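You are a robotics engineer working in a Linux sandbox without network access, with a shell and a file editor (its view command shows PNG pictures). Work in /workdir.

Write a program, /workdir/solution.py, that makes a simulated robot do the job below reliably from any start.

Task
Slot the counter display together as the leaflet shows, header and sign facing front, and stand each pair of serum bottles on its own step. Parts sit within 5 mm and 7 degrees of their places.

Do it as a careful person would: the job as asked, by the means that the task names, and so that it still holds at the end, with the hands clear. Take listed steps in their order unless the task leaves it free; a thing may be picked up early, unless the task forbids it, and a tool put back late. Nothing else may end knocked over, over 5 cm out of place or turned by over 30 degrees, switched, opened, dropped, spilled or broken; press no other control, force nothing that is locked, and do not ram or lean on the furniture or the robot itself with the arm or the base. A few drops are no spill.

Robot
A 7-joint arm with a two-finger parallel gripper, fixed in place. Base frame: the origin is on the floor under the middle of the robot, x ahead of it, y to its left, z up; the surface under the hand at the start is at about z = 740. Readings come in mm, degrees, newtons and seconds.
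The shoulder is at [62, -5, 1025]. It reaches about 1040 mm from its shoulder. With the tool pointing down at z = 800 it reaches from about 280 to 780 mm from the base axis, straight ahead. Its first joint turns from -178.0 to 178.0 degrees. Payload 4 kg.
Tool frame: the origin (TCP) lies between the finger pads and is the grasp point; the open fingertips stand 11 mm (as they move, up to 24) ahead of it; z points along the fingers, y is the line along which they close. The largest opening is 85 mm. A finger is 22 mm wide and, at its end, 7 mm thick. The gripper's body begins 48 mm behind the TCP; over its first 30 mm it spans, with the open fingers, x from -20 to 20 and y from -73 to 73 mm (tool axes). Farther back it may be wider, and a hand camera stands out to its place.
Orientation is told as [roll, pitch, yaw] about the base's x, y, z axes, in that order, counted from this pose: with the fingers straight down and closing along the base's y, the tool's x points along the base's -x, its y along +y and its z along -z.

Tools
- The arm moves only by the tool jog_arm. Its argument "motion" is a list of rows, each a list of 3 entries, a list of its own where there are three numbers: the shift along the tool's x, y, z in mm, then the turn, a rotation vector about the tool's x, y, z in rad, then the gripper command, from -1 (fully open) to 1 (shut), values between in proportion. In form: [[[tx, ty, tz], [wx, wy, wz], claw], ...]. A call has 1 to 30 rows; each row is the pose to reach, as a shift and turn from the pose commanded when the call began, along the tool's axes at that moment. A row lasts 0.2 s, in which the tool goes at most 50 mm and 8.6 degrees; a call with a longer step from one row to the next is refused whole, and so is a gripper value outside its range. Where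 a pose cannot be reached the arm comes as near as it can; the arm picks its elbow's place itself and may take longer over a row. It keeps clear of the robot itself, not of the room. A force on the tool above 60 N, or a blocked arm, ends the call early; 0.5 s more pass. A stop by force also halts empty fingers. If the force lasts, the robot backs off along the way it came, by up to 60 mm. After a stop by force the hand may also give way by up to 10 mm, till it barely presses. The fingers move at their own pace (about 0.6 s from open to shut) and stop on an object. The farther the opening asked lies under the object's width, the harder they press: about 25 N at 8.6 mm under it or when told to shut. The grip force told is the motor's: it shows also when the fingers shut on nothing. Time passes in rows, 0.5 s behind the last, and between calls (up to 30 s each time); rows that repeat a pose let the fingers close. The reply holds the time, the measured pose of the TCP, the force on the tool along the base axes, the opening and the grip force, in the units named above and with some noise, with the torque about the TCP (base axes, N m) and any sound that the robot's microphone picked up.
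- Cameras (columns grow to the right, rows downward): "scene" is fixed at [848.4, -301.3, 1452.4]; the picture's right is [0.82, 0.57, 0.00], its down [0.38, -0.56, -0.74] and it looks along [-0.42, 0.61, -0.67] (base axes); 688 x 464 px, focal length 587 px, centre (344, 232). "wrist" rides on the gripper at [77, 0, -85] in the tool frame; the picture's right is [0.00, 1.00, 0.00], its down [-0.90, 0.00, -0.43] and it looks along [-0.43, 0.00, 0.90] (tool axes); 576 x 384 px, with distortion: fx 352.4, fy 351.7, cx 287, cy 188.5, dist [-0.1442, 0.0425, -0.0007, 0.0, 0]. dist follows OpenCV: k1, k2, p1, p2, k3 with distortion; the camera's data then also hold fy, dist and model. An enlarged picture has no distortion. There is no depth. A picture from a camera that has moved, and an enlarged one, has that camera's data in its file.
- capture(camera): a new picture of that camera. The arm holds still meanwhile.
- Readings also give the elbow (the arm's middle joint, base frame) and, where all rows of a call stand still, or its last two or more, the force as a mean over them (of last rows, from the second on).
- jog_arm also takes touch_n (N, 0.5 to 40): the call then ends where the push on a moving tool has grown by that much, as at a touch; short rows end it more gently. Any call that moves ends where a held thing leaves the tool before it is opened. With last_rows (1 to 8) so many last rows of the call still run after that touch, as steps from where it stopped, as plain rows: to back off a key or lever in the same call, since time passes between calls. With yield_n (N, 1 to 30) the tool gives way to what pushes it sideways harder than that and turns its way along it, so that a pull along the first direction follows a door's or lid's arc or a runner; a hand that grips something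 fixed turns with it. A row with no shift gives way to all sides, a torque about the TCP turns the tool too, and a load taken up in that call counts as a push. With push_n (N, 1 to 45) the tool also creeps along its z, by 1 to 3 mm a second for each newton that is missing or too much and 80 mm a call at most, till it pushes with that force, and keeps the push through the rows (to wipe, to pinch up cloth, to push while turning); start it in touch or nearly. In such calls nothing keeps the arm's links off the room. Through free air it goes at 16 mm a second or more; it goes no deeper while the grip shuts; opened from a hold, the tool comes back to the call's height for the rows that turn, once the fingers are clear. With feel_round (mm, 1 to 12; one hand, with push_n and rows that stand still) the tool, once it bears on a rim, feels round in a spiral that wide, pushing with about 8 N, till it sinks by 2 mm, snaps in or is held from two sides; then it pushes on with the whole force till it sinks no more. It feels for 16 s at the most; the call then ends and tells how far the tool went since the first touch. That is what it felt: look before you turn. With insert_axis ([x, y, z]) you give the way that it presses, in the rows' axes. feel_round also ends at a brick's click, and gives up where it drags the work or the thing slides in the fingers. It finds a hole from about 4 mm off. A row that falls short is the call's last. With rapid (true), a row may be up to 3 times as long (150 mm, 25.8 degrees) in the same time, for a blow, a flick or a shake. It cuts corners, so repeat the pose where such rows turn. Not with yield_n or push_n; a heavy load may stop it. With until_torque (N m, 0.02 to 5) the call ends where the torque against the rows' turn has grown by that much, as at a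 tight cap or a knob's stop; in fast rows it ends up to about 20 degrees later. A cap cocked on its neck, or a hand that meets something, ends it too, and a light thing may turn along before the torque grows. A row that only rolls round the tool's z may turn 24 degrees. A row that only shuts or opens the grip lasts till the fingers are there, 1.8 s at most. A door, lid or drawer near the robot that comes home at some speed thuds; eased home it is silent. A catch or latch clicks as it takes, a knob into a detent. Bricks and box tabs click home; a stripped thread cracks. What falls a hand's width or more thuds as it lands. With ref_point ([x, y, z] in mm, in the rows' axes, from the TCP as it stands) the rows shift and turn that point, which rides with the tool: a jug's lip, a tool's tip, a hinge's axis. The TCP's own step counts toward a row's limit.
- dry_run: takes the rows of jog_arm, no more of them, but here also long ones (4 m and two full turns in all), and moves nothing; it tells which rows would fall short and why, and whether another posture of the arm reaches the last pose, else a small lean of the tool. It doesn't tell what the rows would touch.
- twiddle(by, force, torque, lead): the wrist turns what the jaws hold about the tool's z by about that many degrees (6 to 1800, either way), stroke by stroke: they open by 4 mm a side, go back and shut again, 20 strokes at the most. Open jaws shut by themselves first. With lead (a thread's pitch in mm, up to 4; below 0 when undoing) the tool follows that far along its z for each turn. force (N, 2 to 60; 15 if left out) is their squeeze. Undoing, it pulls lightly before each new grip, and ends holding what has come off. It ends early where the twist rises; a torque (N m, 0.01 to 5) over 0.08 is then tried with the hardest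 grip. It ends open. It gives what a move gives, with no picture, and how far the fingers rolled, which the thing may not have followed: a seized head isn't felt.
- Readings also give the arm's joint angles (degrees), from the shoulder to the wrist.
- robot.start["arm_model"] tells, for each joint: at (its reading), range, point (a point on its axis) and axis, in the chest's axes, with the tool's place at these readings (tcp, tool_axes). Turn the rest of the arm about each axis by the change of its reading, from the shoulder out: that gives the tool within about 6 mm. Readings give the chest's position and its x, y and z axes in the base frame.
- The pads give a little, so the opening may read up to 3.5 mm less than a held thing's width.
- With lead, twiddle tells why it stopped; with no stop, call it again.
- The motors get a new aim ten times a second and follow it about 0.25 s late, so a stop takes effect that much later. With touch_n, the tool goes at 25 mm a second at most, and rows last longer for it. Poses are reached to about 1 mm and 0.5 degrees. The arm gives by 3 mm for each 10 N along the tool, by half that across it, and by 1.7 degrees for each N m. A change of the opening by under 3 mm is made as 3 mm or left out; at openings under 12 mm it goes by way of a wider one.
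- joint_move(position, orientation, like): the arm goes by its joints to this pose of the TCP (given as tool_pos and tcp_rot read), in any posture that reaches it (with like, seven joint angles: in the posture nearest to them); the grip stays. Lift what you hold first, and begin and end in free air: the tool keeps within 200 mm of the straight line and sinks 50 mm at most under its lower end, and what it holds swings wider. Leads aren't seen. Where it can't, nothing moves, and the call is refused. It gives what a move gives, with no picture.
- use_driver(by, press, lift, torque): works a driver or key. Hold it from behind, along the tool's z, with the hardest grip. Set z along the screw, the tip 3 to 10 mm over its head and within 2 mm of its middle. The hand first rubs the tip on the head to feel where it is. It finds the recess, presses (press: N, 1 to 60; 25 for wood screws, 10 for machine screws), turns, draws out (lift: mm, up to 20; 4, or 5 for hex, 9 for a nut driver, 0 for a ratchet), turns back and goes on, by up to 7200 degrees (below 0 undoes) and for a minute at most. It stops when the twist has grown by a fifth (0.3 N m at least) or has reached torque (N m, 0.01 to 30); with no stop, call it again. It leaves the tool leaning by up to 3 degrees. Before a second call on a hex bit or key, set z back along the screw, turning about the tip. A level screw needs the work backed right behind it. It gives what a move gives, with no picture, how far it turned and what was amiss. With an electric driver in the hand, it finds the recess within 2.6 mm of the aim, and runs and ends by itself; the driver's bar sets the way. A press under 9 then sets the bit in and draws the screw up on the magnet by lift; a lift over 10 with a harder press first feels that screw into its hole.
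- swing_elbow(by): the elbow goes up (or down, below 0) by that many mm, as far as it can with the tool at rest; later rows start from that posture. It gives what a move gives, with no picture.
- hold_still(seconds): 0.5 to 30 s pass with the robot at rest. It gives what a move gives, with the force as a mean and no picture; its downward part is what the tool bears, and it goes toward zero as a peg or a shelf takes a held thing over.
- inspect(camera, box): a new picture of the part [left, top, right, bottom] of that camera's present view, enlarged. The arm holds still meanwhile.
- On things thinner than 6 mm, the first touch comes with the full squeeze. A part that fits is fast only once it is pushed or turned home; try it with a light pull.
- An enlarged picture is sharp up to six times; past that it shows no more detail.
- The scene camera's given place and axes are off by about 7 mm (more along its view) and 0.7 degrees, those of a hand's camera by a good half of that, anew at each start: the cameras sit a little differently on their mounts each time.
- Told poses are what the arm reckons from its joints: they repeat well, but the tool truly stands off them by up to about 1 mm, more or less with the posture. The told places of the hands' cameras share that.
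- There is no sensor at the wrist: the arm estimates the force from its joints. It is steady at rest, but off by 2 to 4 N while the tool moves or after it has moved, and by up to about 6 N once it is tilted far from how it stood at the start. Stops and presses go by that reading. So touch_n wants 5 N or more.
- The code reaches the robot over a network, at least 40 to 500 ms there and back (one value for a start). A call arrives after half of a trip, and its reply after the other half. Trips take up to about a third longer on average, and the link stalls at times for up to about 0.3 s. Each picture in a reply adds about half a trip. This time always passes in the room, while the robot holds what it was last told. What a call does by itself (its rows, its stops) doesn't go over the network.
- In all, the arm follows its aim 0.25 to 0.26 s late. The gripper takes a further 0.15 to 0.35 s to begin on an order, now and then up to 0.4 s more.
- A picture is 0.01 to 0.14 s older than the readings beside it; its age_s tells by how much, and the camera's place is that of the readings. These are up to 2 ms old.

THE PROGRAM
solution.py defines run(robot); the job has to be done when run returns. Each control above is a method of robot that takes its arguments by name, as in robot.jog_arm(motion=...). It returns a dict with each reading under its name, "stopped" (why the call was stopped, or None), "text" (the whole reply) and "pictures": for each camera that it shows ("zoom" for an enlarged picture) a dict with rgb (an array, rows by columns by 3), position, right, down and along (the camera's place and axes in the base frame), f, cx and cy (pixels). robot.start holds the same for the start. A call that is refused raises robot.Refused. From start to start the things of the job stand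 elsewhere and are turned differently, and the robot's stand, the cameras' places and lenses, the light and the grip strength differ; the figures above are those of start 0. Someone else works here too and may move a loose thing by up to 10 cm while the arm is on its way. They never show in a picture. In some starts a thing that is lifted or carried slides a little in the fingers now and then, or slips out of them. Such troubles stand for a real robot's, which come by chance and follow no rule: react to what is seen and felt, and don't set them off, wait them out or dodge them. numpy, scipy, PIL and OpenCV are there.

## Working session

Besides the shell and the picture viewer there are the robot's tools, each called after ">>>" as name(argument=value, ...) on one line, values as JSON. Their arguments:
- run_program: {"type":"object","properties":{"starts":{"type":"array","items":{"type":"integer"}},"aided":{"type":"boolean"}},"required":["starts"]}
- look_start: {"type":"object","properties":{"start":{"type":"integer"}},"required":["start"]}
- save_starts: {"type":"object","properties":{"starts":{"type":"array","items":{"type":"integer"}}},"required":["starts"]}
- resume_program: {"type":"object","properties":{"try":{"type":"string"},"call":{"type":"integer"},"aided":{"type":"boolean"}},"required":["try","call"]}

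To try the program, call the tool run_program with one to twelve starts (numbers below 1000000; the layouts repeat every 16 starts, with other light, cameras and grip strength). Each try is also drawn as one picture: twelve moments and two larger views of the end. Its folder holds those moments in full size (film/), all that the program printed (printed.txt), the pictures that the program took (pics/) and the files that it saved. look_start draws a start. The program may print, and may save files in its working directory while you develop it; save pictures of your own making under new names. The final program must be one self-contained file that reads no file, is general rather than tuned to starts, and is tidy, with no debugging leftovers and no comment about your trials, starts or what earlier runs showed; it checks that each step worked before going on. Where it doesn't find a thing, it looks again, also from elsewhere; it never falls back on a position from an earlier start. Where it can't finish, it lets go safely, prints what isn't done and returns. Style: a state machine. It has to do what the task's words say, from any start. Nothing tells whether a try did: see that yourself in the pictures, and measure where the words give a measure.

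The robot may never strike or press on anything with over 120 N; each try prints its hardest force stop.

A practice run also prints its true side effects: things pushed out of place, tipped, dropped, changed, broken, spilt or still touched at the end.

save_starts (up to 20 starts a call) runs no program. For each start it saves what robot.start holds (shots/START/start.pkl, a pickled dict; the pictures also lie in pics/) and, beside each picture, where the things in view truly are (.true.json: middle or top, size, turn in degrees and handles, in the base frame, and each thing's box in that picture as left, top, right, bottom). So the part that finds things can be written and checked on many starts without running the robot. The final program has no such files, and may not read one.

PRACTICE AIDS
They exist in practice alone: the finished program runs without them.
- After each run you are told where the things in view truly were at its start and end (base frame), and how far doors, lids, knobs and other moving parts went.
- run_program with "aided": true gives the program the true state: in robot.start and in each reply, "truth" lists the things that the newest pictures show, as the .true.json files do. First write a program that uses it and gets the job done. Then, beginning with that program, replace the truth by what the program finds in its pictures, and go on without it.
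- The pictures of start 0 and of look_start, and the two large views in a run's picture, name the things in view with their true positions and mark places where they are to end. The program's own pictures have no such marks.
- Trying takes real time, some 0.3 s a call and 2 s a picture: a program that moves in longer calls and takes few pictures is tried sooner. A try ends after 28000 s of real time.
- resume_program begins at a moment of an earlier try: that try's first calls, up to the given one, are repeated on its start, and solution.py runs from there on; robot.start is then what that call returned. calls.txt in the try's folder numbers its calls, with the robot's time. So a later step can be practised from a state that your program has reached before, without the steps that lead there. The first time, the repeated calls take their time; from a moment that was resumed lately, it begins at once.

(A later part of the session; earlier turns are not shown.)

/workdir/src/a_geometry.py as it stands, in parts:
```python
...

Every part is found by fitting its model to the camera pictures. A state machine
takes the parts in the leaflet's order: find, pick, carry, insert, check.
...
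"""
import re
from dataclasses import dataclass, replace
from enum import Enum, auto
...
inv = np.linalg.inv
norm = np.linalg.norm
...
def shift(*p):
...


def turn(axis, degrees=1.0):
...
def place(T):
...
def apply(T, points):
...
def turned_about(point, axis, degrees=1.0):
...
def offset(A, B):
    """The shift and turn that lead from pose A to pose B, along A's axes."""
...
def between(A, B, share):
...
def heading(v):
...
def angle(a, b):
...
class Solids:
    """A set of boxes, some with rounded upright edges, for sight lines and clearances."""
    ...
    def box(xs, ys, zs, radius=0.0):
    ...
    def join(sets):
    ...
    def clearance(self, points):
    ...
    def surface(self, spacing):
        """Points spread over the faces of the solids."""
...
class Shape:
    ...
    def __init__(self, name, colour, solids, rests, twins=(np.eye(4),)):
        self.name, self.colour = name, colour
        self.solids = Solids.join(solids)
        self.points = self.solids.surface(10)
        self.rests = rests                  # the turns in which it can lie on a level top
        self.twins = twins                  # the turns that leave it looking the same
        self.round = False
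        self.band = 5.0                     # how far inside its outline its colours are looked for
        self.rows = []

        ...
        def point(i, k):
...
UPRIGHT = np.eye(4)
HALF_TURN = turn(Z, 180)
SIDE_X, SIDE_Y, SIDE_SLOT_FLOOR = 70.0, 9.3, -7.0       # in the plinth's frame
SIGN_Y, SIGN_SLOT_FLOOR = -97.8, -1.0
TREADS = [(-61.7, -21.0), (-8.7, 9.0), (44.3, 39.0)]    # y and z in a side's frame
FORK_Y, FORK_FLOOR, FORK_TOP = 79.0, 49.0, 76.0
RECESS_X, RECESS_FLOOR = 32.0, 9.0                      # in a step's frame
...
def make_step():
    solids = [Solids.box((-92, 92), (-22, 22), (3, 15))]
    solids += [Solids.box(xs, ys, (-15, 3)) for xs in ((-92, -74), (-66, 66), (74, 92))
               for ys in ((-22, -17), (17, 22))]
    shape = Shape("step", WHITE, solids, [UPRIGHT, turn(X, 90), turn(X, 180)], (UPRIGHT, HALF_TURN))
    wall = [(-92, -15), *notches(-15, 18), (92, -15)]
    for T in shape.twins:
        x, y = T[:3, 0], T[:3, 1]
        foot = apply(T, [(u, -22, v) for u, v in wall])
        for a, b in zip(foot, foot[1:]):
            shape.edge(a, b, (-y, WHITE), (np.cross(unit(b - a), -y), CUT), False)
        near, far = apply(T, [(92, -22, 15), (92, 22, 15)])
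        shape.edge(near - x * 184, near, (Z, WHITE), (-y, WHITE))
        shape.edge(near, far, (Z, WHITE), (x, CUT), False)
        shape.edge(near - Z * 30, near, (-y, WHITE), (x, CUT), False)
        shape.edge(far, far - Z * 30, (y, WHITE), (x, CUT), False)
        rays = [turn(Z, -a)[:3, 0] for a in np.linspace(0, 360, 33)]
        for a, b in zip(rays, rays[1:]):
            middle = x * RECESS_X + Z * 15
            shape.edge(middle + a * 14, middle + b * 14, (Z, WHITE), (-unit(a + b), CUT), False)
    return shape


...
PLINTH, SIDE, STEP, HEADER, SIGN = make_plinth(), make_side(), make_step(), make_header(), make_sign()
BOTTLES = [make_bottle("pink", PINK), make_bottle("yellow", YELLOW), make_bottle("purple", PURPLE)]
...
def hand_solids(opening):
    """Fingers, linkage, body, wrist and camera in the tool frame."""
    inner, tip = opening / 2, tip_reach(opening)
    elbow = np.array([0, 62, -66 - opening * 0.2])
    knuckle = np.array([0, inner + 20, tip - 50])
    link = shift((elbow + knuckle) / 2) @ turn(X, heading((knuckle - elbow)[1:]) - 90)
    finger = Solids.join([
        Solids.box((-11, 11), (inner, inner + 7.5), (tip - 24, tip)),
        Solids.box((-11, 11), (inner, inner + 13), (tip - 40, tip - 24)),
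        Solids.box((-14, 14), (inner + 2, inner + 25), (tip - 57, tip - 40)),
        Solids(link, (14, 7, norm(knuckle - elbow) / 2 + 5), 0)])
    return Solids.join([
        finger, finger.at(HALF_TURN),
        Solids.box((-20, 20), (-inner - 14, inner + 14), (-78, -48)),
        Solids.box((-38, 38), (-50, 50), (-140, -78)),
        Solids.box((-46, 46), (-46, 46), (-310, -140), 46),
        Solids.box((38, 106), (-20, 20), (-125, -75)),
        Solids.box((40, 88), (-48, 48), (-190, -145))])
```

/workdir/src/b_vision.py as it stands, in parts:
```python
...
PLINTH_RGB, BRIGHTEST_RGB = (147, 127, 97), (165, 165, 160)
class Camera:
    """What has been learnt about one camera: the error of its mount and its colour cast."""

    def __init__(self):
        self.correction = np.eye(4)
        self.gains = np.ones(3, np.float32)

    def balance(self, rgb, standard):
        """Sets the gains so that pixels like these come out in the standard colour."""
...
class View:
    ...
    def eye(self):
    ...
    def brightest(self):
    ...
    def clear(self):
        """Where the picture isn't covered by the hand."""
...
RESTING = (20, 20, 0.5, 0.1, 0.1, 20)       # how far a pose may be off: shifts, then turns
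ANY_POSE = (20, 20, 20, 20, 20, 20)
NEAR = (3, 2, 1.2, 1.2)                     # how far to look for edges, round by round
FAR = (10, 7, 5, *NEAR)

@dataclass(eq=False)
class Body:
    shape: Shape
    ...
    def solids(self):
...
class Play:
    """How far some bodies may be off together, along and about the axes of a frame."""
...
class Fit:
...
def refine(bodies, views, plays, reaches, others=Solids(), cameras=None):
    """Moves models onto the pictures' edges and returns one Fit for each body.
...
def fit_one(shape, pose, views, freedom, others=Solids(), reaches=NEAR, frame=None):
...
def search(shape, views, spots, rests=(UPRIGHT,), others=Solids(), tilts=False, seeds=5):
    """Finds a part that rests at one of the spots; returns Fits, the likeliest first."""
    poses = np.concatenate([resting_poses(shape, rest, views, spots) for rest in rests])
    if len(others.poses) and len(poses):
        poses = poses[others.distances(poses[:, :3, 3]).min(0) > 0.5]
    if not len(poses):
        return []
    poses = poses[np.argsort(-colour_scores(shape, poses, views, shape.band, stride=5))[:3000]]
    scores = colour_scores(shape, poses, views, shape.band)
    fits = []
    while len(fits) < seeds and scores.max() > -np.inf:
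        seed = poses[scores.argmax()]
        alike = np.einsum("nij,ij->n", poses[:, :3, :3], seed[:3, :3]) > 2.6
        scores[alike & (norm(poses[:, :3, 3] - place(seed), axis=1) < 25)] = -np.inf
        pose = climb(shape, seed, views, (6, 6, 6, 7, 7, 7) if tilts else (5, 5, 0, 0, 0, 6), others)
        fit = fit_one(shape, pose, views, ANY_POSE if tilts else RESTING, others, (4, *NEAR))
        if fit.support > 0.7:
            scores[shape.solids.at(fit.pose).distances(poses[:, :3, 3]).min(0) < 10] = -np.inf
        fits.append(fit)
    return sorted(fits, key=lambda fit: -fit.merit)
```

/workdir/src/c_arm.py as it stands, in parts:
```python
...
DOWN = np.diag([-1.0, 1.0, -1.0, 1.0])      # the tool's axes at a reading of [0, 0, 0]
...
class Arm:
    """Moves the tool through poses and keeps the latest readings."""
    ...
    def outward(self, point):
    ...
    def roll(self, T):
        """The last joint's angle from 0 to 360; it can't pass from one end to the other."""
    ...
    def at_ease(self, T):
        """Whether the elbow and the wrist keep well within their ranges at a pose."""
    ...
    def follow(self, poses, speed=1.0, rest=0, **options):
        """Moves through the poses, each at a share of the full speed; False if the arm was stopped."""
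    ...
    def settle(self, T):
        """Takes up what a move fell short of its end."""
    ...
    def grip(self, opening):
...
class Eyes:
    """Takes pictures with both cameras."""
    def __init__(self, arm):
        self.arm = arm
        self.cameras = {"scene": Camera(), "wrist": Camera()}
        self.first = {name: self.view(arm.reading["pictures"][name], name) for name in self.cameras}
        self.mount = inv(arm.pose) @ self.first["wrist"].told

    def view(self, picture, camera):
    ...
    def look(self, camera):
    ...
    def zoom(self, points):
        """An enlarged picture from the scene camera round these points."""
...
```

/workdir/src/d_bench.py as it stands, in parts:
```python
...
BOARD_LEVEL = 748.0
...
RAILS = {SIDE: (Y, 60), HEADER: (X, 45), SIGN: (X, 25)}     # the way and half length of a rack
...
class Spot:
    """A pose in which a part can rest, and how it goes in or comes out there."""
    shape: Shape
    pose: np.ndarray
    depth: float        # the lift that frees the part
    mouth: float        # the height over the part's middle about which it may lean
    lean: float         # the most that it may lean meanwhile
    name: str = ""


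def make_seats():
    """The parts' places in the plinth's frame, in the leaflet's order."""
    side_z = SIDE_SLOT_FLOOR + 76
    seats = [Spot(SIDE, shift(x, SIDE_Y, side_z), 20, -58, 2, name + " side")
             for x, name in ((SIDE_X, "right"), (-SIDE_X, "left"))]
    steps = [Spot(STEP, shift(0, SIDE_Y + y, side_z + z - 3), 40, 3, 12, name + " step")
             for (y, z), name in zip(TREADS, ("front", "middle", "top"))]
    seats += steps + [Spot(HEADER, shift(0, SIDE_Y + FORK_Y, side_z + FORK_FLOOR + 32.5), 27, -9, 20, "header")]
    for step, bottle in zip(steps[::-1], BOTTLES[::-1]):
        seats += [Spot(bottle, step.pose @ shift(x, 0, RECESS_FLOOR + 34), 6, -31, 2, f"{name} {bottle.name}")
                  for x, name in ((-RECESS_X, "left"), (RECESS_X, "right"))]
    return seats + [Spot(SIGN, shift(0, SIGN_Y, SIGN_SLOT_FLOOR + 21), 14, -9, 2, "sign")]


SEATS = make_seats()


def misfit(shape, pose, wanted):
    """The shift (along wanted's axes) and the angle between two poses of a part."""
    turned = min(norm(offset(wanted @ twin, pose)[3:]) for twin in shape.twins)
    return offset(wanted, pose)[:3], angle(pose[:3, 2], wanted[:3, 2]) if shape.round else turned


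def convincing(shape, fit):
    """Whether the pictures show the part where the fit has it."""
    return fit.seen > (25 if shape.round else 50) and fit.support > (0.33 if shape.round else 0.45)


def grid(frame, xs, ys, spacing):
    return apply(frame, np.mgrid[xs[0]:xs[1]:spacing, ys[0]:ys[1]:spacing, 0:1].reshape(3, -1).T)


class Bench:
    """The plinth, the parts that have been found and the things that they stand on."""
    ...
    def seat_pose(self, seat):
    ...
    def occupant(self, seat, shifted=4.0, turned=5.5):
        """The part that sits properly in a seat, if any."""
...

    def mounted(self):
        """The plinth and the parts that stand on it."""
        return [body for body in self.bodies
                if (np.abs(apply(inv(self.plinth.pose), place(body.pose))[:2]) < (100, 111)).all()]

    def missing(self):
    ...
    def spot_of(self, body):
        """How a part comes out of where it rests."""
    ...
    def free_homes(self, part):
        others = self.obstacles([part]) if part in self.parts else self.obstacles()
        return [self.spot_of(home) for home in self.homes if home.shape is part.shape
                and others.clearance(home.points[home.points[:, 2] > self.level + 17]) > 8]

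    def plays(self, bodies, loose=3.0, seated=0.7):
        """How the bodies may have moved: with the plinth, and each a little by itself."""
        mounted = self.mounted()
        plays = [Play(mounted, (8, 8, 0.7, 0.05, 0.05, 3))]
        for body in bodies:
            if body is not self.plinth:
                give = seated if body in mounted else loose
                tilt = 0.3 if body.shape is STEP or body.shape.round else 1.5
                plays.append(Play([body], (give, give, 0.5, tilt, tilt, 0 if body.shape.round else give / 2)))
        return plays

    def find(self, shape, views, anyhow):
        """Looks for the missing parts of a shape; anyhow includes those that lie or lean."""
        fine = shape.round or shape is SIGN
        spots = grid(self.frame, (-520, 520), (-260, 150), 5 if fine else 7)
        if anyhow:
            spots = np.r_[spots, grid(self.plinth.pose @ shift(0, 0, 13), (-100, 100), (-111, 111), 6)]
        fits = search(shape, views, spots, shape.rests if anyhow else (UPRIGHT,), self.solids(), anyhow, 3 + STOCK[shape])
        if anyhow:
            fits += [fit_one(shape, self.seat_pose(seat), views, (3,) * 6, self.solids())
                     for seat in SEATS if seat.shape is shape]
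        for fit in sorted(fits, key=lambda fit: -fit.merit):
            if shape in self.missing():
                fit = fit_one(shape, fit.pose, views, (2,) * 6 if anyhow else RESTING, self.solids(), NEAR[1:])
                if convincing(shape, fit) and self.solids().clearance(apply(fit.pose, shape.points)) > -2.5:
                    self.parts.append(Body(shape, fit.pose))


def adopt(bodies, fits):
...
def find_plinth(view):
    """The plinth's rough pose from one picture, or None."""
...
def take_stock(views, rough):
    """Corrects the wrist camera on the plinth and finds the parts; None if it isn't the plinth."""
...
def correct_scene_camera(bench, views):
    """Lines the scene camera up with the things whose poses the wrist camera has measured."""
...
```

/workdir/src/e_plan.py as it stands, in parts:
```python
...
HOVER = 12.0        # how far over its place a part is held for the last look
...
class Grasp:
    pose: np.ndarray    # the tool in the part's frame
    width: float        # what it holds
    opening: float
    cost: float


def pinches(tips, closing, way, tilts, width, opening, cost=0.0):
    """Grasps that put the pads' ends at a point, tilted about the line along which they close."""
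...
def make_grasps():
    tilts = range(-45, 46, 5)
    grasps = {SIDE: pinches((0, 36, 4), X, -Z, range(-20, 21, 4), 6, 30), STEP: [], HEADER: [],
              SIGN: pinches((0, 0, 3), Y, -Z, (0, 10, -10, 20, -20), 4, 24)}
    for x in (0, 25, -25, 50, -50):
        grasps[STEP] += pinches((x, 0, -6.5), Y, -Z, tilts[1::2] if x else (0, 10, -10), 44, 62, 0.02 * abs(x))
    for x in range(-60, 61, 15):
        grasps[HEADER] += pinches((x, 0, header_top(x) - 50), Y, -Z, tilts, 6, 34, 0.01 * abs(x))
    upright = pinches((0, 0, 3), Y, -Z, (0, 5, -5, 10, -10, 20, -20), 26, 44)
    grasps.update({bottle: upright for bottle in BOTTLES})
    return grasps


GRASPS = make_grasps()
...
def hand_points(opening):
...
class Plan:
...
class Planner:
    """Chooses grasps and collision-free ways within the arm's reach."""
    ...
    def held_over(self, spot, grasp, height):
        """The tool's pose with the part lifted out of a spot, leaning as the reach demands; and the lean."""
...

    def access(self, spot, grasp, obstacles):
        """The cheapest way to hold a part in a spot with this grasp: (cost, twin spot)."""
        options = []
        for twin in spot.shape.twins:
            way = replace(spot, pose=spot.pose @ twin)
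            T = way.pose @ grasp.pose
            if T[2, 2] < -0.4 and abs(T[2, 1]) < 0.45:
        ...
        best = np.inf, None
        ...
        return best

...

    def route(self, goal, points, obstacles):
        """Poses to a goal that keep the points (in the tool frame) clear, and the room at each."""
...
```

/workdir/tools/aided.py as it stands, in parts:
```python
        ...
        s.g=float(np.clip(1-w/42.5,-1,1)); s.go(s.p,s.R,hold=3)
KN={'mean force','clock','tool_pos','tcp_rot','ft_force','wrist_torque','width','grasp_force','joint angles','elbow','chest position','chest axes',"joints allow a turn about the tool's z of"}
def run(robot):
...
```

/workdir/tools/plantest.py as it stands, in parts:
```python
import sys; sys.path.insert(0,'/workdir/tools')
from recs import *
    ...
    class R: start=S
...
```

```bash
cd /workdir; df -h /workdir | tail -1; python - <<'E'
s=open('src/a_geometry.py').read()
s=s.replace('''        Solids.box((-38, 38), (-50, 50), (-140, -78)),
''','''        Solids.box((-20, 20), (-52, 52), (-110, -78)),
        Solids.box((-39, 39), (-39, 39), (-140, -78), 39),
''')
s=s.replace('''        self.round = False
''','''        self.round = False
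        self.lookalikes = []                # changes of pose that leave it looking nearly the same
''')
s=s.replace('''    wall = [(-92, -15), *notches''','''    shape.lookalikes = [shift(way * 2 * RECESS_X, 0, 0) for way in (1, -1)]
    wall = [(-92, -15), *notches''')
s=s.replace("import re\n","from collections import Counter\n")
open('src/a_geometry.py','w').write(s)
s=open('src/b_vision.py').read()
s=s.replace('''        fit = fit_one(shape, pose, views, ANY_POSE if tilts else RESTING, others, (4, *NEAR))
''','''        freedom = ANY_POSE if tilts else RESTING
        fit = fit_one(shape, pose, views, freedom, others, (4, *NEAR))
        rivals = [fit_one(shape, fit.pose @ change, views, freedom, others) for change in shape.lookalikes]
        fit = max([fit, *rivals], key=lambda fit: fit.support * (fit.seen > 50))
''')
open('src/b_vision.py','w').write(s)

s=open('src/d_bench.py').read()
s=s.replace('''    name: str = ""
''','''    name: str = ""
    on: tuple = ()      # the seats of the parts that carry it
''')
a=s.index('def make_seats'); b=s.index('SEATS = make_seats()')
s=s[:a]+'''def make_seats():
    """The parts' places in the plinth's frame, in the leaflet's order."""
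    side_z = SIDE_SLOT_FLOOR + 76
    sides = tuple(Spot(SIDE, shift(x, SIDE_Y, side_z), 20, -58, 2, name + " side")
                  for x, name in ((SIDE_X, "right"), (-SIDE_X, "left")))
    steps = [Spot(STEP, shift(0, SIDE_Y + y, side_z + z - 3), 40, 3, 12, name + " step", sides)
             for (y, z), name in zip(TREADS, ("front", "middle", "top"))]
    header = Spot(HEADER, shift(0, SIDE_Y + FORK_Y, side_z + FORK_FLOOR + 32.5), 27, -9, 20, "header", sides)
    bottles = [Spot(bottle, step.pose @ shift(x, 0, RECESS_FLOOR + 34), 6, -31, 2, f"{name} {bottle.name}", (step,))
               for step, bottle in zip(steps[::-1], BOTTLES[::-1])
               for x, name in ((-RECESS_X, "left"), (RECESS_X, "right"))]
    sign = Spot(SIGN, shift(0, SIGN_Y, SIGN_SLOT_FLOOR + 21), 14, -9, 2, "sign")
    return [*sides, *steps, header, *bottles, sign]


'''+s[b:]
a=s.index('def misfit'); b=s.index('def convincing')
s=s[:a]+'''def nearest_twin(shape, pose, like):
    return min((pose @ twin for twin in shape.twins), key=lambda T: norm(offset(T, like)[3:]))


def misfit(shape, pose, wanted):
    """The shift (along wanted's axes) and the angle between two poses of a part."""
    turned = norm(offset(wanted, nearest_twin(shape, pose, wanted))[3:])
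    return offset(wanted, pose)[:3], angle(pose[:3, 2], wanted[:3, 2]) if shape.round else turned


'''+s[b:]
s=s.replace('''    def mounted(self):''','''    def goal(self, seat):
        """A seat as a spot on the bench, following the parts that carry it."""
        pose = self.seat_pose(seat)
        mouth = apply(pose, Z * seat.mouth)
        drift = np.zeros(3)
        for below in seat.on:
            part, nominal = self.occupant(below, 7, 9), self.seat_pose(below)
            if part:
                drift += apply(nearest_twin(part.shape, part.pose, nominal) @ inv(nominal), mouth) - mouth
        return replace(seat, pose=shift(drift / max(len(seat.on), 1)) @ pose)

    def mounted(self):''')
a=s.index('    def plays('); b=s.index('    def find(')
s=s[:a]+'''    def follow_up(self, views, extra=(), reaches=(7, 4, *NEAR)):
        """Fits all that is known to new pictures and takes over what they bear out.

        extra holds the Plays of bodies that may have moved farther than the rest.
        Returns each body's Fit.
        """
        special = [play.bodies[0] for play in extra]
        mounted = self.mounted()
        bodies = self.bodies + [body for body in special if body not in self.bodies]
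        plays = [Play(mounted, (6, 6, 1, 0.05, 0.05, 2)), *extra]
        for part in self.parts:
            if part not in special:
                give, tilt = 0.6 if part in mounted else 2.5, 0.8 if part.shape in RAILS else 0.2
                plays.append(Play([part], (give, give, 0.4, tilt, tilt, 0 if part.shape.round else give / 2)))
        fixed = {view.camera: (1, 1, 1, 0.08, 0.08, 0.08) for view in views if not view.camera.on_hand}
        mounts = {camera: camera.correction for camera in fixed}
        fits = dict(zip(bodies, refine(bodies, views, plays, reaches, self.racks, fixed)))
        for camera, mount in mounts.items():
            camera.correction = mount
        stands = convincing(PLINTH, together([fits[body] for body in mounted]))
        for body, fit in fits.items():
            if stands if body in mounted and body not in special else convincing(body.shape, fit):
                body.pose = fit.pose
        fits[self.plinth] = together([fits[body] for body in mounted])
        return fits

    def relocate(self, views):
        """Looks for the plinth round where it was, and moves what stands on it along."""
        mounted, best = self.mounted(), None
        spots = grid(self.plinth.pose @ shift(0, 0, -13), (-130, 130), (-130, 130), 8)
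        for seed in search(PLINTH, views, spots, seeds=4):
            for facing in (UPRIGHT, HALF_TURN):
                move = seed.pose @ facing @ inv(self.plinth.pose)
                moved = [Body(body.shape, move @ body.pose) for body in mounted]
                fits = refine(moved, views, [Play(moved, RESTING)], FAR)
                if best is None or together(fits).merit > together(best).merit:
                    best = fits
        if best and convincing(PLINTH, together(best)):
            adopt(mounted, best)
            return True
        return False

'''+s[b:]
s=s.replace('''def grid(frame''','''def together(fits):
    seen = sum(fit.seen for fit in fits)
    return Fit(fits[0].pose, seen, sum(fit.seen * fit.support for fit in fits) / max(seen, 1))


def grid(frame''')
open('src/d_bench.py','w').write(s)
s=open('src/b_vision.py').read()
s=s.replace('''    def __init__(self):
        self.correction''','''    def __init__(self, on_hand=False):
        self.on_hand = on_hand
        self.correction''')
open('src/b_vision.py','w').write(s)
s=open('src/c_arm.py').read()
s=s.replace('''"wrist": Camera()}''','''"wrist": Camera(on_hand=True)}''')
s=s.replace('''        self.mount = inv''','''        for view in self.first.values():
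            view.camera.balance(view.brightest(), BRIGHTEST_RGB)
        self.mount = inv''')
open('src/c_arm.py','w').write(s)

s=open('src/e_plan.py').read()
s=s.replace("pinches((0, 0, 3), Y, -Z, (0, 10, -10, 20, -20), 4, 24)","pinches((0, 0, 4), Y, -Z, (0, 10, -10, 20, -20), 4, 16)")
s=s.replace('''@dataclass
class Grasp:''','''@dataclass(eq=False)
class Grasp:''').replace('''    opening: float
    cost: float

''','''    opening: float      # how wide the fingers come in
    cost: float

    @property
    def release(self):
        return min(self.opening, self.width + 11)

''')
a=s.index('    def access('); b=s.index('    def route(')
s=s[:a]+'''    def access(self, spot, grasp, opening, obstacles):
        """The cheapest way to hold a part in a spot with this grasp: (cost, twin spot)."""
        options = []
        for twin in spot.shape.twins:
            way = replace(spot, pose=spot.pose @ twin)
            T = way.pose @ grasp.pose
            if T[2, 2] < -0.4 and abs(T[2, 1]) < 0.45:
                top, lean = self.held_over(way, grasp, spot.depth)
                if lean <= spot.lean and self.arm.at_ease(top):
                    options.append((4 * lean / spot.lean + 0.1 * lean + abs(self.arm.roll(T) - 180) / 100, way))
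        best = np.inf, None
        for cost, way in sorted(options, key=lambda option: option[0]):
            if cost < best[0]:
                T = self.held_over(way, grasp, 0)[0]
                room = min(obstacles.clearance(apply(pose, hand_points(opening))) for pose in (T, self.before(T)))
                cost += 0.1 * max(9 - room, 0) ** 2
                if room > 0.5 and cost < best[0]:
                    best = cost, way
        return best

    def plan(self, bench, part, seat, held=None):
        """How to bring a part to a seat, if need be by setting it down and taking it anew.

        With no seat, the part is only to be set down. Returns None if there is no way.
        """
        obstacles = bench.obstacles([part])

        @lru_cache(maxsize=None)
        def access(spot, grasp, picking):
            return self.access(spot, grasp, grasp.opening if picking else grasp.release, obstacles)

        def move(source, target, limit):
            best = None
            for grasp in sorted(GRASPS[part.shape], key=lambda grasp: grasp.cost) if source else [held]:
                if grasp.cost < limit:
                    put, end = access(target, grasp, False)
                    pick, start = access(source, grasp, True) if source and grasp.cost + put < limit else (0, None)
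                    if grasp.cost + put + pick < limit:
                        limit = grasp.cost + put + pick
                        best = Plan(part, grasp, start, end, limit)
            return best

        source = None if held else bench.spot_of(part)
        goal = seat and bench.goal(seat)
        best = seat and move(source, goal, np.inf)
        if not best or best.cost > 9:
            for home in bench.free_homes(part):
                limit = best.cost - 2 if best else np.inf
                onward = move(home, goal, limit) if seat else Plan(part, held, home, home, 0)
                if onward and (held or norm(place(home.pose) - place(part.pose)) > 30):
                    there = move(source, home, 2 * (limit - onward.cost))
                    if there:
                        best = replace(there, cost=there.cost / 2 + onward.cost + 2)
        return best

'''+s[b:]
open('src/e_plan.py','w').write(s)
E
cat > src/f_job.py <<'E'
from e_plan import *


# ------------------------------------------------------------------ the job

IN_HAND = (3, 0.8, 8, 0.5, 8, 0.5)      # how a part may sit off in the fingers, along the tool's axes
TOUCH = 9.0                             # N
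# Where the camera looks (in the plinth's frame) and how the hand is turned: yaw, lean, side tilt.
LOOKOUTS = [((-20, -40), 0, 15, 5), ((-250, -30), 0, 25, 10), ((-190, -20), -90, 35, 0),
            ((0, -40), -90, 10, 0), ((180, -40), -90, 25, 0), ((200, -40), -180, 15, -10),
            ((-40, -40), -180, 20, 0)]
# Where to try a part, round the measured place, when it doesn't go in.
PROBES = [(0, 0), (0, 0), (1.2, 1.2), (-1.2, -1.2), (1.2, -1.2), (-1.2, 1.2), (2.4, 2.4), (-2.4, -2.4)]
MOST_PICKS, MOST_SEARCHES = 6, 14


class State(Enum):
    SURVEY = auto()     # find the plinth and every part
    CHOOSE = auto()     # take the next empty seat, and a part and a grasp for it
    APPROACH = auto()   # go to the part and look whether it is still there
    GRASP = auto()
    CARRY = auto()
    AIM = auto()        # measure the part in the hand and its place
    INSERT = auto()
    RELEASE = auto()
    VERIFY = auto()
    RECOVER = auto()    # a move was stopped
    SEARCH = auto()     # something isn't where it was thought to be
    REVIEW = auto()     # look the finished display over
    STOP = auto()


class Interrupted(Exception):
    """A move was stopped before its end."""


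class Stuck(Exception):
    """The job can't go on."""


class Job:
    def __init__(self, robot):
        self.robot = robot
        self.arm = Arm(robot)
        self.eyes = Eyes(self.arm)
        self.planner = Planner(self.arm)
        self.bench = self.seat = self.plan = None
        self.held = None            # the Grasp of the part in the hand, as last measured
        self.done = {}              # the part in each filled seat
        self.probes = []
        self.counts = Counter()

    def run(self):
        state = State.SURVEY
        try:
            while state is not State.STOP:
                try:
                    state = getattr(self, state.name.lower())()
                except (Interrupted, self.robot.Refused):
                    self.count("stopped moves", 12)
                    state = State.RECOVER
        except Stuck as reason:
            print("Stopped:", reason)
        self.finish()

    def count(self, what, most):
        self.counts[what] += 1
        if self.counts[what] > most:
            raise Stuck("too many " + what)

    # -------------------------------------------------------------- moving and looking

    def move(self, poses, speed=1.0, **options):
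        if not self.arm.follow(poses, speed, **options):
            miss = offset(self.arm.pose, poses[-1])
            if norm(miss[:3]) > 4 or norm(miss[3:]) > 2 or self.held and not self.holding():
                raise Interrupted

    def holding(self):
        return abs(self.arm.width - self.held.width) < max(2.5, 0.15 * self.held.width)

    def travel(self, goal):
        points = hand_points(round(self.arm.width))
        if self.held:
            points = np.r_[points, apply(inv(self.held.pose), self.plan.part.shape.points)]
        if self.bench:
            obstacles = self.bench.obstacles()
        else:
            obstacles = Solids.box((-1500, 1500), (-1500, 1500), (0, BOARD_LEVEL + 170))
        poses, rooms = self.planner.route(goal, points, obstacles)
        self.move(poses, np.clip(rooms / 35, 0.3, 0.8 if self.held else 1))

    def look_from(self, frame, lookout, distance=420):
        (x, y), yaw, lean, tilt = lookout
        attitude = frame @ turn(X, lean) @ turn(Y, tilt) @ turn(Z, yaw) @ DOWN
        self.travel(self.arm.lean(self.eyes.facing(apply(frame, (x, y, 20)), attitude, distance), slack=10)[0])
        return self.eyes.look("wrist")

    def facing_robot(self, point):
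        """A frame on the board at this point whose y leads away from the robot."""
        return shift(*point[:2], BOARD_LEVEL) @ turn(Z, heading(self.arm.outward(point)) - 90)

    def board_zooms(self):
        return [self.eyes.zoom(apply(self.bench.frame, Solids.box(xs, (-200, 120), (0, 100)).surface(400)))
                for xs in ((-400, 60), (-110, 400))]

    def close_views(self, part):
        """A picture from the wrist, and an enlarged one of the part and what it stands on."""
        points = part.points
        if self.bench.solids([part]).clearance(points) < 50 and part.shape is not STEP:
            points = np.r_[points, place(part.pose) + np.eye(3) * 70, place(part.pose) - np.eye(3) * 70]
        return [self.eyes.look("wrist"), self.eyes.zoom(points)]

    # -------------------------------------------------------------- the states

    def survey(self):
        self.arm.grip(85)
        scene = self.eyes.first["scene"].pose
        middle = place(scene) + scene[:3, 2] * (BOARD_LEVEL - place(scene)[2]) / scene[2, 2]
        for swing in (0, 25, -25, 50, -50):
            frame = self.facing_robot(apply(turned_about(self.arm.shoulder, Z, swing), middle))
            first = self.look_from(frame, ((0, 0), -45, 20, 0), 480)
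            first.camera.balance(first.brightest(), BRIGHTEST_RGB)
            rough = find_plinth(first)
            if rough is None:
                rough = find_plinth(self.eyes.look("scene"))
            if rough is None:
                continue
            frame = shift(*place(rough)[:2], BOARD_LEVEL) @ turn(Z, heading(rough[:3, 0]))
            if frame[:3, 1] @ self.arm.outward(place(frame)) < 0:
                frame = frame @ HALF_TURN
            self.bench = take_stock([first] + [self.look_from(frame, lookout) for lookout in LOOKOUTS], rough)
            if self.bench:
                correct_scene_camera(self.bench, self.board_zooms())
                return State.CHOOSE
        raise Stuck("the plinth wasn't found")

    def choose(self):
        bench = self.bench
        for seat, part in list(self.done.items()):
            laden = any(seat in other.on for other in self.done)
            if part not in bench.parts or not laden and bench.occupant(seat, 5, 7) is not part:
                del self.done[seat]
        for seat in SEATS:
            if seat not in self.done and bench.occupant(seat):
                self.done[seat] = bench.occupant(seat)
        self.seat = next((seat for seat in SEATS if seat not in self.done), None)
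        if self.seat is None:
            return State.REVIEW
        parts = [part for part in bench.parts if part.shape is self.seat.shape and part not in self.done.values()]
        in_the_way = [part for part in parts if norm(place(part.pose) - place(bench.seat_pose(self.seat))) < 40]
        parts = in_the_way or sorted(parts, key=lambda part: norm(place(part.pose) - self.arm.shoulder))
        for part in parts:
            self.plan = self.planner.plan(bench, part, self.seat)
            if self.plan:
                return State.APPROACH
        self.count(f"looks for a way to take the {self.seat.name}", 3)
        return State.SEARCH

    def approach(self):
        plan, part = self.plan, self.plan.part
        self.count(f"tries at the {self.seat.name}", 2 * MOST_PICKS)
        self.arm.grip(plan.grasp.opening)
        self.travel(self.planner.before(self.planner.held_over(plan.source, plan.grasp, 0)[0]))
        before = part.pose
        tilt = 1.5 if part.shape in RAILS else 0.3
        play = Play([part], (5, 5, 0.7, tilt, tilt, 0 if part.shape.round else 4))
        if not convincing(part.shape, self.bench.follow_up([self.eyes.look("wrist")], [play])[part]):
            self.bench.parts.remove(part)
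            return State.SEARCH
        if norm(place(part.pose) - place(before)) > 8:
            return State.CHOOSE
        plan.source.pose = part.pose @ inv(before) @ plan.source.pose
        return State.GRASP

    def grasp(self):
        plan, arm = self.plan, self.arm
        self.count(f"grasps of the {self.seat.name}", MOST_PICKS)
        T = self.planner.held_over(plan.source, plan.grasp, 0)[0]
        near = arm.lean(T @ shift(0, 0, -4))[0]
        self.move([self.planner.before(T), between(self.planner.before(T), T, 0.2)], 0.4)
        arm.follow([near], 0.3, touch_n=2 * TOUCH)
        if norm(place(arm.pose) - place(near)) < 4:
            arm.settle(T)
            arm.grip(0)
            self.held = replace(plan.grasp, cost=0)
            if self.holding():
                self.bench.parts.remove(plan.part)
                self.move(self.column(plan.source, 0, plan.source.depth + 4), 0.15)
                self.probes = list(PROBES)
                return State.CARRY
            self.held = None
            arm.grip(plan.grasp.opening)
        self.move([self.planner.before(arm.pose)], 0.5)
        return State.SEARCH

    def column(self, spot, start, end):
        """Poses that take the held part from one height over a spot to another."""
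        heights = np.linspace(start, end, int(abs(end - start) / 4) + 2)[1:]
        return [self.planner.held_over(spot, self.held, height)[0] for height in heights]

    def carry(self):
        target = self.plan.target
        self.travel(self.planner.held_over(target, self.held, target.depth + HOVER)[0])
        return State.AIM

    def aim(self):
        part, tool = self.plan.part, self.arm.pose
        if not self.holding():
            raise Interrupted
        part.pose = tool @ inv(self.held.pose)
        views = self.close_views(part)
        others = self.bench.solids()
        slips = [shift(0, 0, slide) @ turned_about((0, 0, 12), Y, turned)
                 for slide in (0, 6, 12) for turned in (0, 6, -6, 13, -13)]
        fits = [fit_one(part.shape, tool @ slip @ inv(self.held.pose), views, IN_HAND, others, (5, *NEAR), tool)
                for slip in slips]
        part.pose = max(fits, key=lambda fit: fit.merit).pose
        fits = self.bench.follow_up(views, [Play([part], IN_HAND, tool)])
        self.held = replace(self.held, pose=inv(part.pose) @ tool)
        seat = self.seat if self.plan.target.name else None
        if seat and not convincing(PLINTH, fits[self.bench.plinth]):
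            self.count("looks for the plinth", 5)
            self.bench.relocate([self.look_from(self.bench.frame, LOOKOUTS[3]), *self.board_zooms()])
        if seat:
            goal = self.bench.goal(seat)
            self.plan.target = replace(goal, pose=nearest_twin(part.shape, goal.pose, self.plan.target.pose))
        target = self.plan.target
        hover, _ = self.planner.held_over(target, self.held, target.depth + HOVER)
        if self.planner.access(target, self.held, self.held.release, self.bench.obstacles())[1] is None:
            return self.replan(self.seat)
        if norm(offset(self.arm.pose, hover)[3:]) > 4 or norm((place(hover) - place(self.arm.pose))[:2]) > 8:
            self.count(f"corrections of the {self.seat.name}", 10)
            return State.CARRY
        return State.INSERT

    def replan(self, seat):
        """Finds another way for the part in the hand, to its seat or to a spot to set it down."""
        self.count("changes of plan", 10)
        plan = self.planner.plan(self.bench, self.plan.part, seat, self.held)
        if not plan:
            raise Stuck(f"no way to put the {self.plan.part.shape.name} down")
        self.plan, self.probes = plan, list(PROBES)
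        return State.CARRY

    def insert(self):
        arm, target = self.arm, self.plan.target
        spot = replace(target, pose=shift(self.bench.frame[:3, :2] @ self.probes.pop(0), 0) @ target.pose)
        entry = self.column(spot, spot.depth + HOVER, spot.depth + 3)
        self.move(entry, 0.3)
        arm.settle(entry[-1])
        bottom = place(self.planner.held_over(spot, self.held, 0)[0])[2]
        left = spot.depth + 3
        for _ in range(4):
            through = arm.follow(self.column(spot, left, -2.5), 0.12, touch_n=TOUCH)
            left, before = place(arm.pose)[2] - bottom, left
            if not self.holding():
                raise Interrupted
            if left < 2.4:
                return State.RELEASE
            if through or before - left < 1:
                break
        self.move(self.column(spot, left, spot.depth + HOVER), 0.25)
        return State.AIM if self.probes else self.replan(None)

    def release(self):
        arm, part = self.arm, self.plan.part
        held, self.held = self.held, None
        part.pose = self.plan.target.pose
        self.bench.parts.append(part)
        arm.grip(held.release)
        self.move([self.planner.before(arm.pose)], 0.4)
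        return State.VERIFY

    def verify(self):
        part = self.plan.part
        play = Play([part], (3, 3, 3, 4, 4, 0 if part.shape.round else 2))
        if convincing(part.shape, self.bench.follow_up(self.close_views(part), [play])[part]):
            return State.CHOOSE
        self.bench.parts.remove(part)
        return State.SEARCH

    def recover(self):
        arm = self.arm
        self.arm.follow([arm.pose], rest=2)
        if self.held and not self.holding():
            self.held = None
        arm.follow([arm.lean(shift(0, 0, 30) @ arm.pose)[0]], 0.3, touch_n=2 * TOUCH)
        if self.bench is None:
            return State.SURVEY
        return State.CARRY if self.held else State.SEARCH

    def search(self):
        self.count("searches", MOST_SEARCHES)
        bench = self.bench
        self.arm.grip(85) if bench.obstacles().clearance(apply(self.arm.pose, hand_points(85))) > 5 else None
        focus = apply(inv(bench.frame), place(self.arm.pose))[:2]
        views = []
        for lookout in sorted(LOOKOUTS, key=lambda lookout: norm(lookout[0] - focus)):
            views.append(self.look_from(bench.frame, lookout))
            if len(views) == 1:
                self.arm.grip(85)
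            if len(views) in (3, len(LOOKOUTS)) and bench.recount(views + self.board_zooms()):
                break
        return State.CHOOSE

    def review(self):
        self.arm.grip(30)
        views = [self.look_from(self.bench.frame, LOOKOUTS[k]) for k in (0, 6)]
        self.bench.recount(views + [self.eyes.zoom(np.concatenate([body.points for body in self.bench.mounted()]))])
        if all(self.bench.occupant(seat, 5, 7) for seat in SEATS):
            return State.STOP
        self.count("reviews", 3)
        return State.CHOOSE

    def finish(self):
        """Sets down what the hand still holds, takes the hand clear and tells what isn't done."""
        arm = self.arm
        try:
            if self.held and self.holding():
                arm.follow([arm.lean(shift(0, 0, -300) @ arm.pose)[0]], 0.3, touch_n=TOUCH)
                arm.grip(self.held.release)
                arm.follow([self.planner.before(arm.pose)], 0.4)
            self.held = None
            if self.bench and place(arm.pose)[2] < self.bench.level + 260:
                self.look_from(self.bench.frame, LOOKOUTS[3])
        except (Interrupted, self.robot.Refused):
            print("The hand couldn't be taken clear.")
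        undone = [seat.name for seat in SEATS if not (self.bench and self.bench.occupant(seat, 5, 7))]
        print("Not done: " + ", ".join(undone) if undone else "The display stands complete.")


def run(robot):
    Job(robot).run()
E
python - <<'E'
s=open('/workdir/src/d_bench.py').read()
s=s.replace('''    def find(self, shape''','''    def recount(self, views):
        """Checks every part against the pictures and looks for the missing; True if all are found."""
        if not convincing(PLINTH, self.follow_up(views)[self.plinth]):
            self.relocate(views)
        for shape in dict.fromkeys(self.missing()):
            self.find(shape, views, True)
        fits = self.follow_up(views, reaches=NEAR)
        gone = [part for part in self.parts if fits[part].seen > 150 and not convincing(part.shape, fits[part])]
        self.parts = [part for part in self.parts if part not in gone]
        for shape in dict.fromkeys(part.shape for part in gone):
            self.find(shape, views, True)
        return not self.missing()

    def find(self, shape''')
s=s.replace("others = self.obstacles([part]) if part in self.parts else self.obstacles()","others = self.obstacles([part])")
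open('/workdir/src/d_bench.py','w').write(s)
s=open('/workdir/src/f_job.py').read()
s=s.replace("shift(self.bench.frame[:3, :2] @ self.probes.pop(0), 0)","shift(self.bench.frame[:3, :2] @ self.probes.pop(0))")
open('/workdir/src/f_job.py','w').write(s)
E
cat > tools/build.py <<'E'
import sys,re,glob
parts=sorted(glob.glob('/workdir/src/[a-f]_*.py'))+['/workdir/'+p for p in sys.argv[1:]]
out=''
for p in parts:
    s=open(p).read()
    s=re.sub(r'\Afrom [a-z]_\w+ import \*\n\n\n','',s)
    out+=(s if not out else '\n\n'+s)
open('/workdir/solution.py','w').write(out)
E
cat > tools/devhook.py <<'E'
import pickle as _pk, time as _tm, traceback as _tb
class _Spy:
    def __init__(s,robot,log):
        s.r=robot; s.start=robot.start; s.Refused=robot.Refused; s.rec=[('start',{},s.strip(robot.start))]; s.log=log; s.truth=robot.start.get('truth',[]); s.clock=0; s.big=0
    def strip(s,r): return {**r,'pictures':{k:{a:b for a,b in p.items() if a!='rgb'} for k,p in r.get('pictures',{}).items()}}
    def __getattr__(s,n):
        def f(**k):
            try: r=getattr(s.r,n)(**k)
            except s.Refused as e: s.log('   REFUSED',e); s.rec.append((n,k,None)); raise
            s.rec.append((n,k,s.strip(r))); s.clock=r.get('clock',s.clock)
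            if r.get('truth'): s.truth=r['truth']
            ex=[l for l in r['text'].split('\n') if l.startswith('heard')]
            if r['stopped'] or ex: s.log('   !',str(r['stopped'])[:70],ex,'F',r.get('ft_force'),'w',r.get('width'))
            return r
        return f
def instrument(job,spy,log):
    f1=lambda v:'('+' '.join(f'{x:.1f}' for x in np.ravel(v))+')'
    def terr(b):
        T=[t for t in spy.truth if b.shape.name.split()[-1] in t['name']]
        if not T: return ''
        t=min(T,key=lambda t:norm(t['centre']-place(b.pose))); R=turn(Z,45)[:3,:3]
        return f" err{f1(R@(place(b.pose)-t['centre']))} tilt {angle(b.pose[:3,2],Z):.0f}/{t['tilt']}"
    last={}
    fu=Bench.follow_up
    def follow_up(self,*a,**k):
        last['fits']=fu(self,*a,**k); return last['fits']
    Bench.follow_up=follow_up
    def wrap_(name):
        h=getattr(job,name)
        def g():
            t=_tm.process_time(); n0=len(spy.rec)-1; h0=job.held; nxt=None
            try: nxt=h(); return nxt
            finally:
                x=''; b=job.bench; p=job.plan
                try:
                    fs=lambda q: f" fit {last['fits'][q].seen:.0f}/{last['fits'][q].support:.2f}"
                    if name in('survey','search','review') and b: x='missing '+str([s.name for s in b.missing()])+' '+' '.join(f"{q.shape.name[:4]}{f1(apply(inv(b.frame),place(q.pose)))}t{angle(q.pose[:3,2],Z):.0f}" for q in b.parts if name=='search' and (not any(b.occupant(s) is q for s in SEATS)) and not any(norm(place(q.pose)-place(hm.pose))<4 for hm in b.homes))+terr(b.plinth)
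                    if name=='choose' and nxt is State.APPROACH: x=f"{job.seat.name} cost {p.cost:.1f} to '{p.target.name}' lean {job.planner.held_over(p.source,p.grasp,p.source.depth)[1]} {job.planner.held_over(p.target,p.grasp,p.target.depth)[1]} tilt {angle((p.source.pose@p.grasp.pose)[:3,2],-Z):.0f}"
                    if name=='approach': x=fs(p.part)+terr(p.part)
                    if name=='grasp': x=f'w {job.arm.width}'
                    if name=='aim' and job.held: x=f"slip{f1(offset(inv(h0.pose)@shift(place(h0.pose)),inv(job.held.pose)@shift(place(h0.pose)))[:0])}{f1(offset(np.eye(4),inv(job.held.pose)@h0.pose))}"+fs(p.part)+terr(p.part)+' | base'+fs(b.plinth)+terr(b.plinth)
                    if name=='insert' and job.held: x=f"left {place(job.arm.pose)[2]-place(job.planner.held_over(p.target,job.held,0)[0])[2]:.1f} F{f1(job.arm.reading['ft_force'])} probes {len(job.probes)}"
                    if name=='verify': m=misfit(p.part.shape,p.part.pose,b.seat_pose(job.seat) if p.target.name else p.target.pose); x=f"misfit{f1(m[0])} {m[1]:.1f}"+fs(p.part)+terr(p.part)
                except Exception as e: x='logerr '+repr(e)
                if name not in('carry','release') or nxt is None: log(f"{n0} {spy.clock:.0f}s {name}>{nxt.name.lower() if nxt else 'EXC'} {x}"+(f" cpu{_tm.process_time()-t:.0f}" if _tm.process_time()-t>8 else ''))
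        setattr(job,name,g)
    for s in State:
        if s is not State.STOP: wrap_(s.name.lower())
def run(robot):
    out=open('log.txt','w')
    def log(*a): print(*a,file=out,flush=True)
    spy=_Spy(robot,log)
    try:
        job=Job(spy); instrument(job,spy,log); job.run()
    except Exception: log(_tb.format_exc()); print('crash')
    finally: _pk.dump(spy.rec,open('calls.pkl','wb'))
E
python tools/build.py tools/devhook.py; python -m pyflakes solution.py 2>/dev/null | head; python tools/plantest.py 10 | cut -c1-130; python /tmp/q.py 2>&1| grep -E "start|Error" | head -3
```

```text
/dev/vda        252G  2.0G   80G   3% /
layout 10
   right side 0.7 ([-160.0, -14.0, 105.0], -90, 12) 0.0 -> ([70.0, 80.0, 111.0], -90, 12) 0.0 0.1
   left side 0.4 ([-220.0, -12.0, 105.0], -90, 8) 0.0 -> ([-70.0, 82.0, 111.0], -90, 8) 0.0 0.0
   front step 1.4 ([250.0, -50.0, 31.0], -180, 0) 0.0 -> ([0.0, -12.0, 74.0], -180, 0) 0.0 8.3
   middle step 3.1 ([246.0, 30.0, 31.0], -180, 10) 4.0 -> ([-4.0, 41.0, 104.0], -180, 10) 0.0 9.8
   top step 11.6 ([196.0, 110.0, 31.0], -180, 10) 14.25 -> ([196.0, -50.0, 31.0], -180, 10) 0.0 8.7
   top step 5.5 ([250.0, -50.0, 31.0], -180, 0) 0.0 -> ([0.0, 94.0, 134.0], -180, 0) 9.25 1.8
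   header 10.6 ([-246.0, 115.0, 80.0], -180, 10) 8.25 -> ([-160.0, -41.0, 80.0], -90, 10) 0.0 12.9
   header 5.7 ([-160.0, -45.0, 80.0], -90, 0) 0.0 -> ([0.0, 128.0, 191.0], -180, 0) 16.0 2.4
   left purple bottle 1.1 ([-32.0, -129.0, 61.0], -90, 10) 0.0 -> ([-32.0, 89.0, 188.0], -90, 10) 0.25 0.9
   right purple bottle 1.4 ([142.0, -133.0, 60.0], -90, 20) 0.0 -> ([30.0, 85.0, 187.0], -105, 20) 0.0 0.3
   left yellow bottle 0.1 ([200.0, -125.0, 62.0], -120, 0) 0.0 -> ([-32.0, 41.0, 159.0], -90, 0) 0.0 0.2
   right yellow bottle 0.2 ([25.0, -127.0, 61.0], -105, 5) 0.0 -> ([31.0, 39.0, 158.0], -105, 5) 0.0 0.5
   left pink bottle 0.1 ([-90.0, -125.0, 62.0], -90, 0) 0.0 -> ([-32.0, -12.0, 129.0], -90, 0) 0.0 0.4
   right pink bottle 0.1 ([84.0, -125.0, 62.0], -105, 0) 0.0 -> ([32.0, -12.0, 129.0], -105, 0) 0.0 0.2
   sign 5.4 ([-315.0, -40.0, 50.0], 0, 0) 0.0 -> ([0.0, -58.0, 62.0], 0, 0) 0.0 0.6
AttributeError: 'Bench' object has no attribute 'plays'
```

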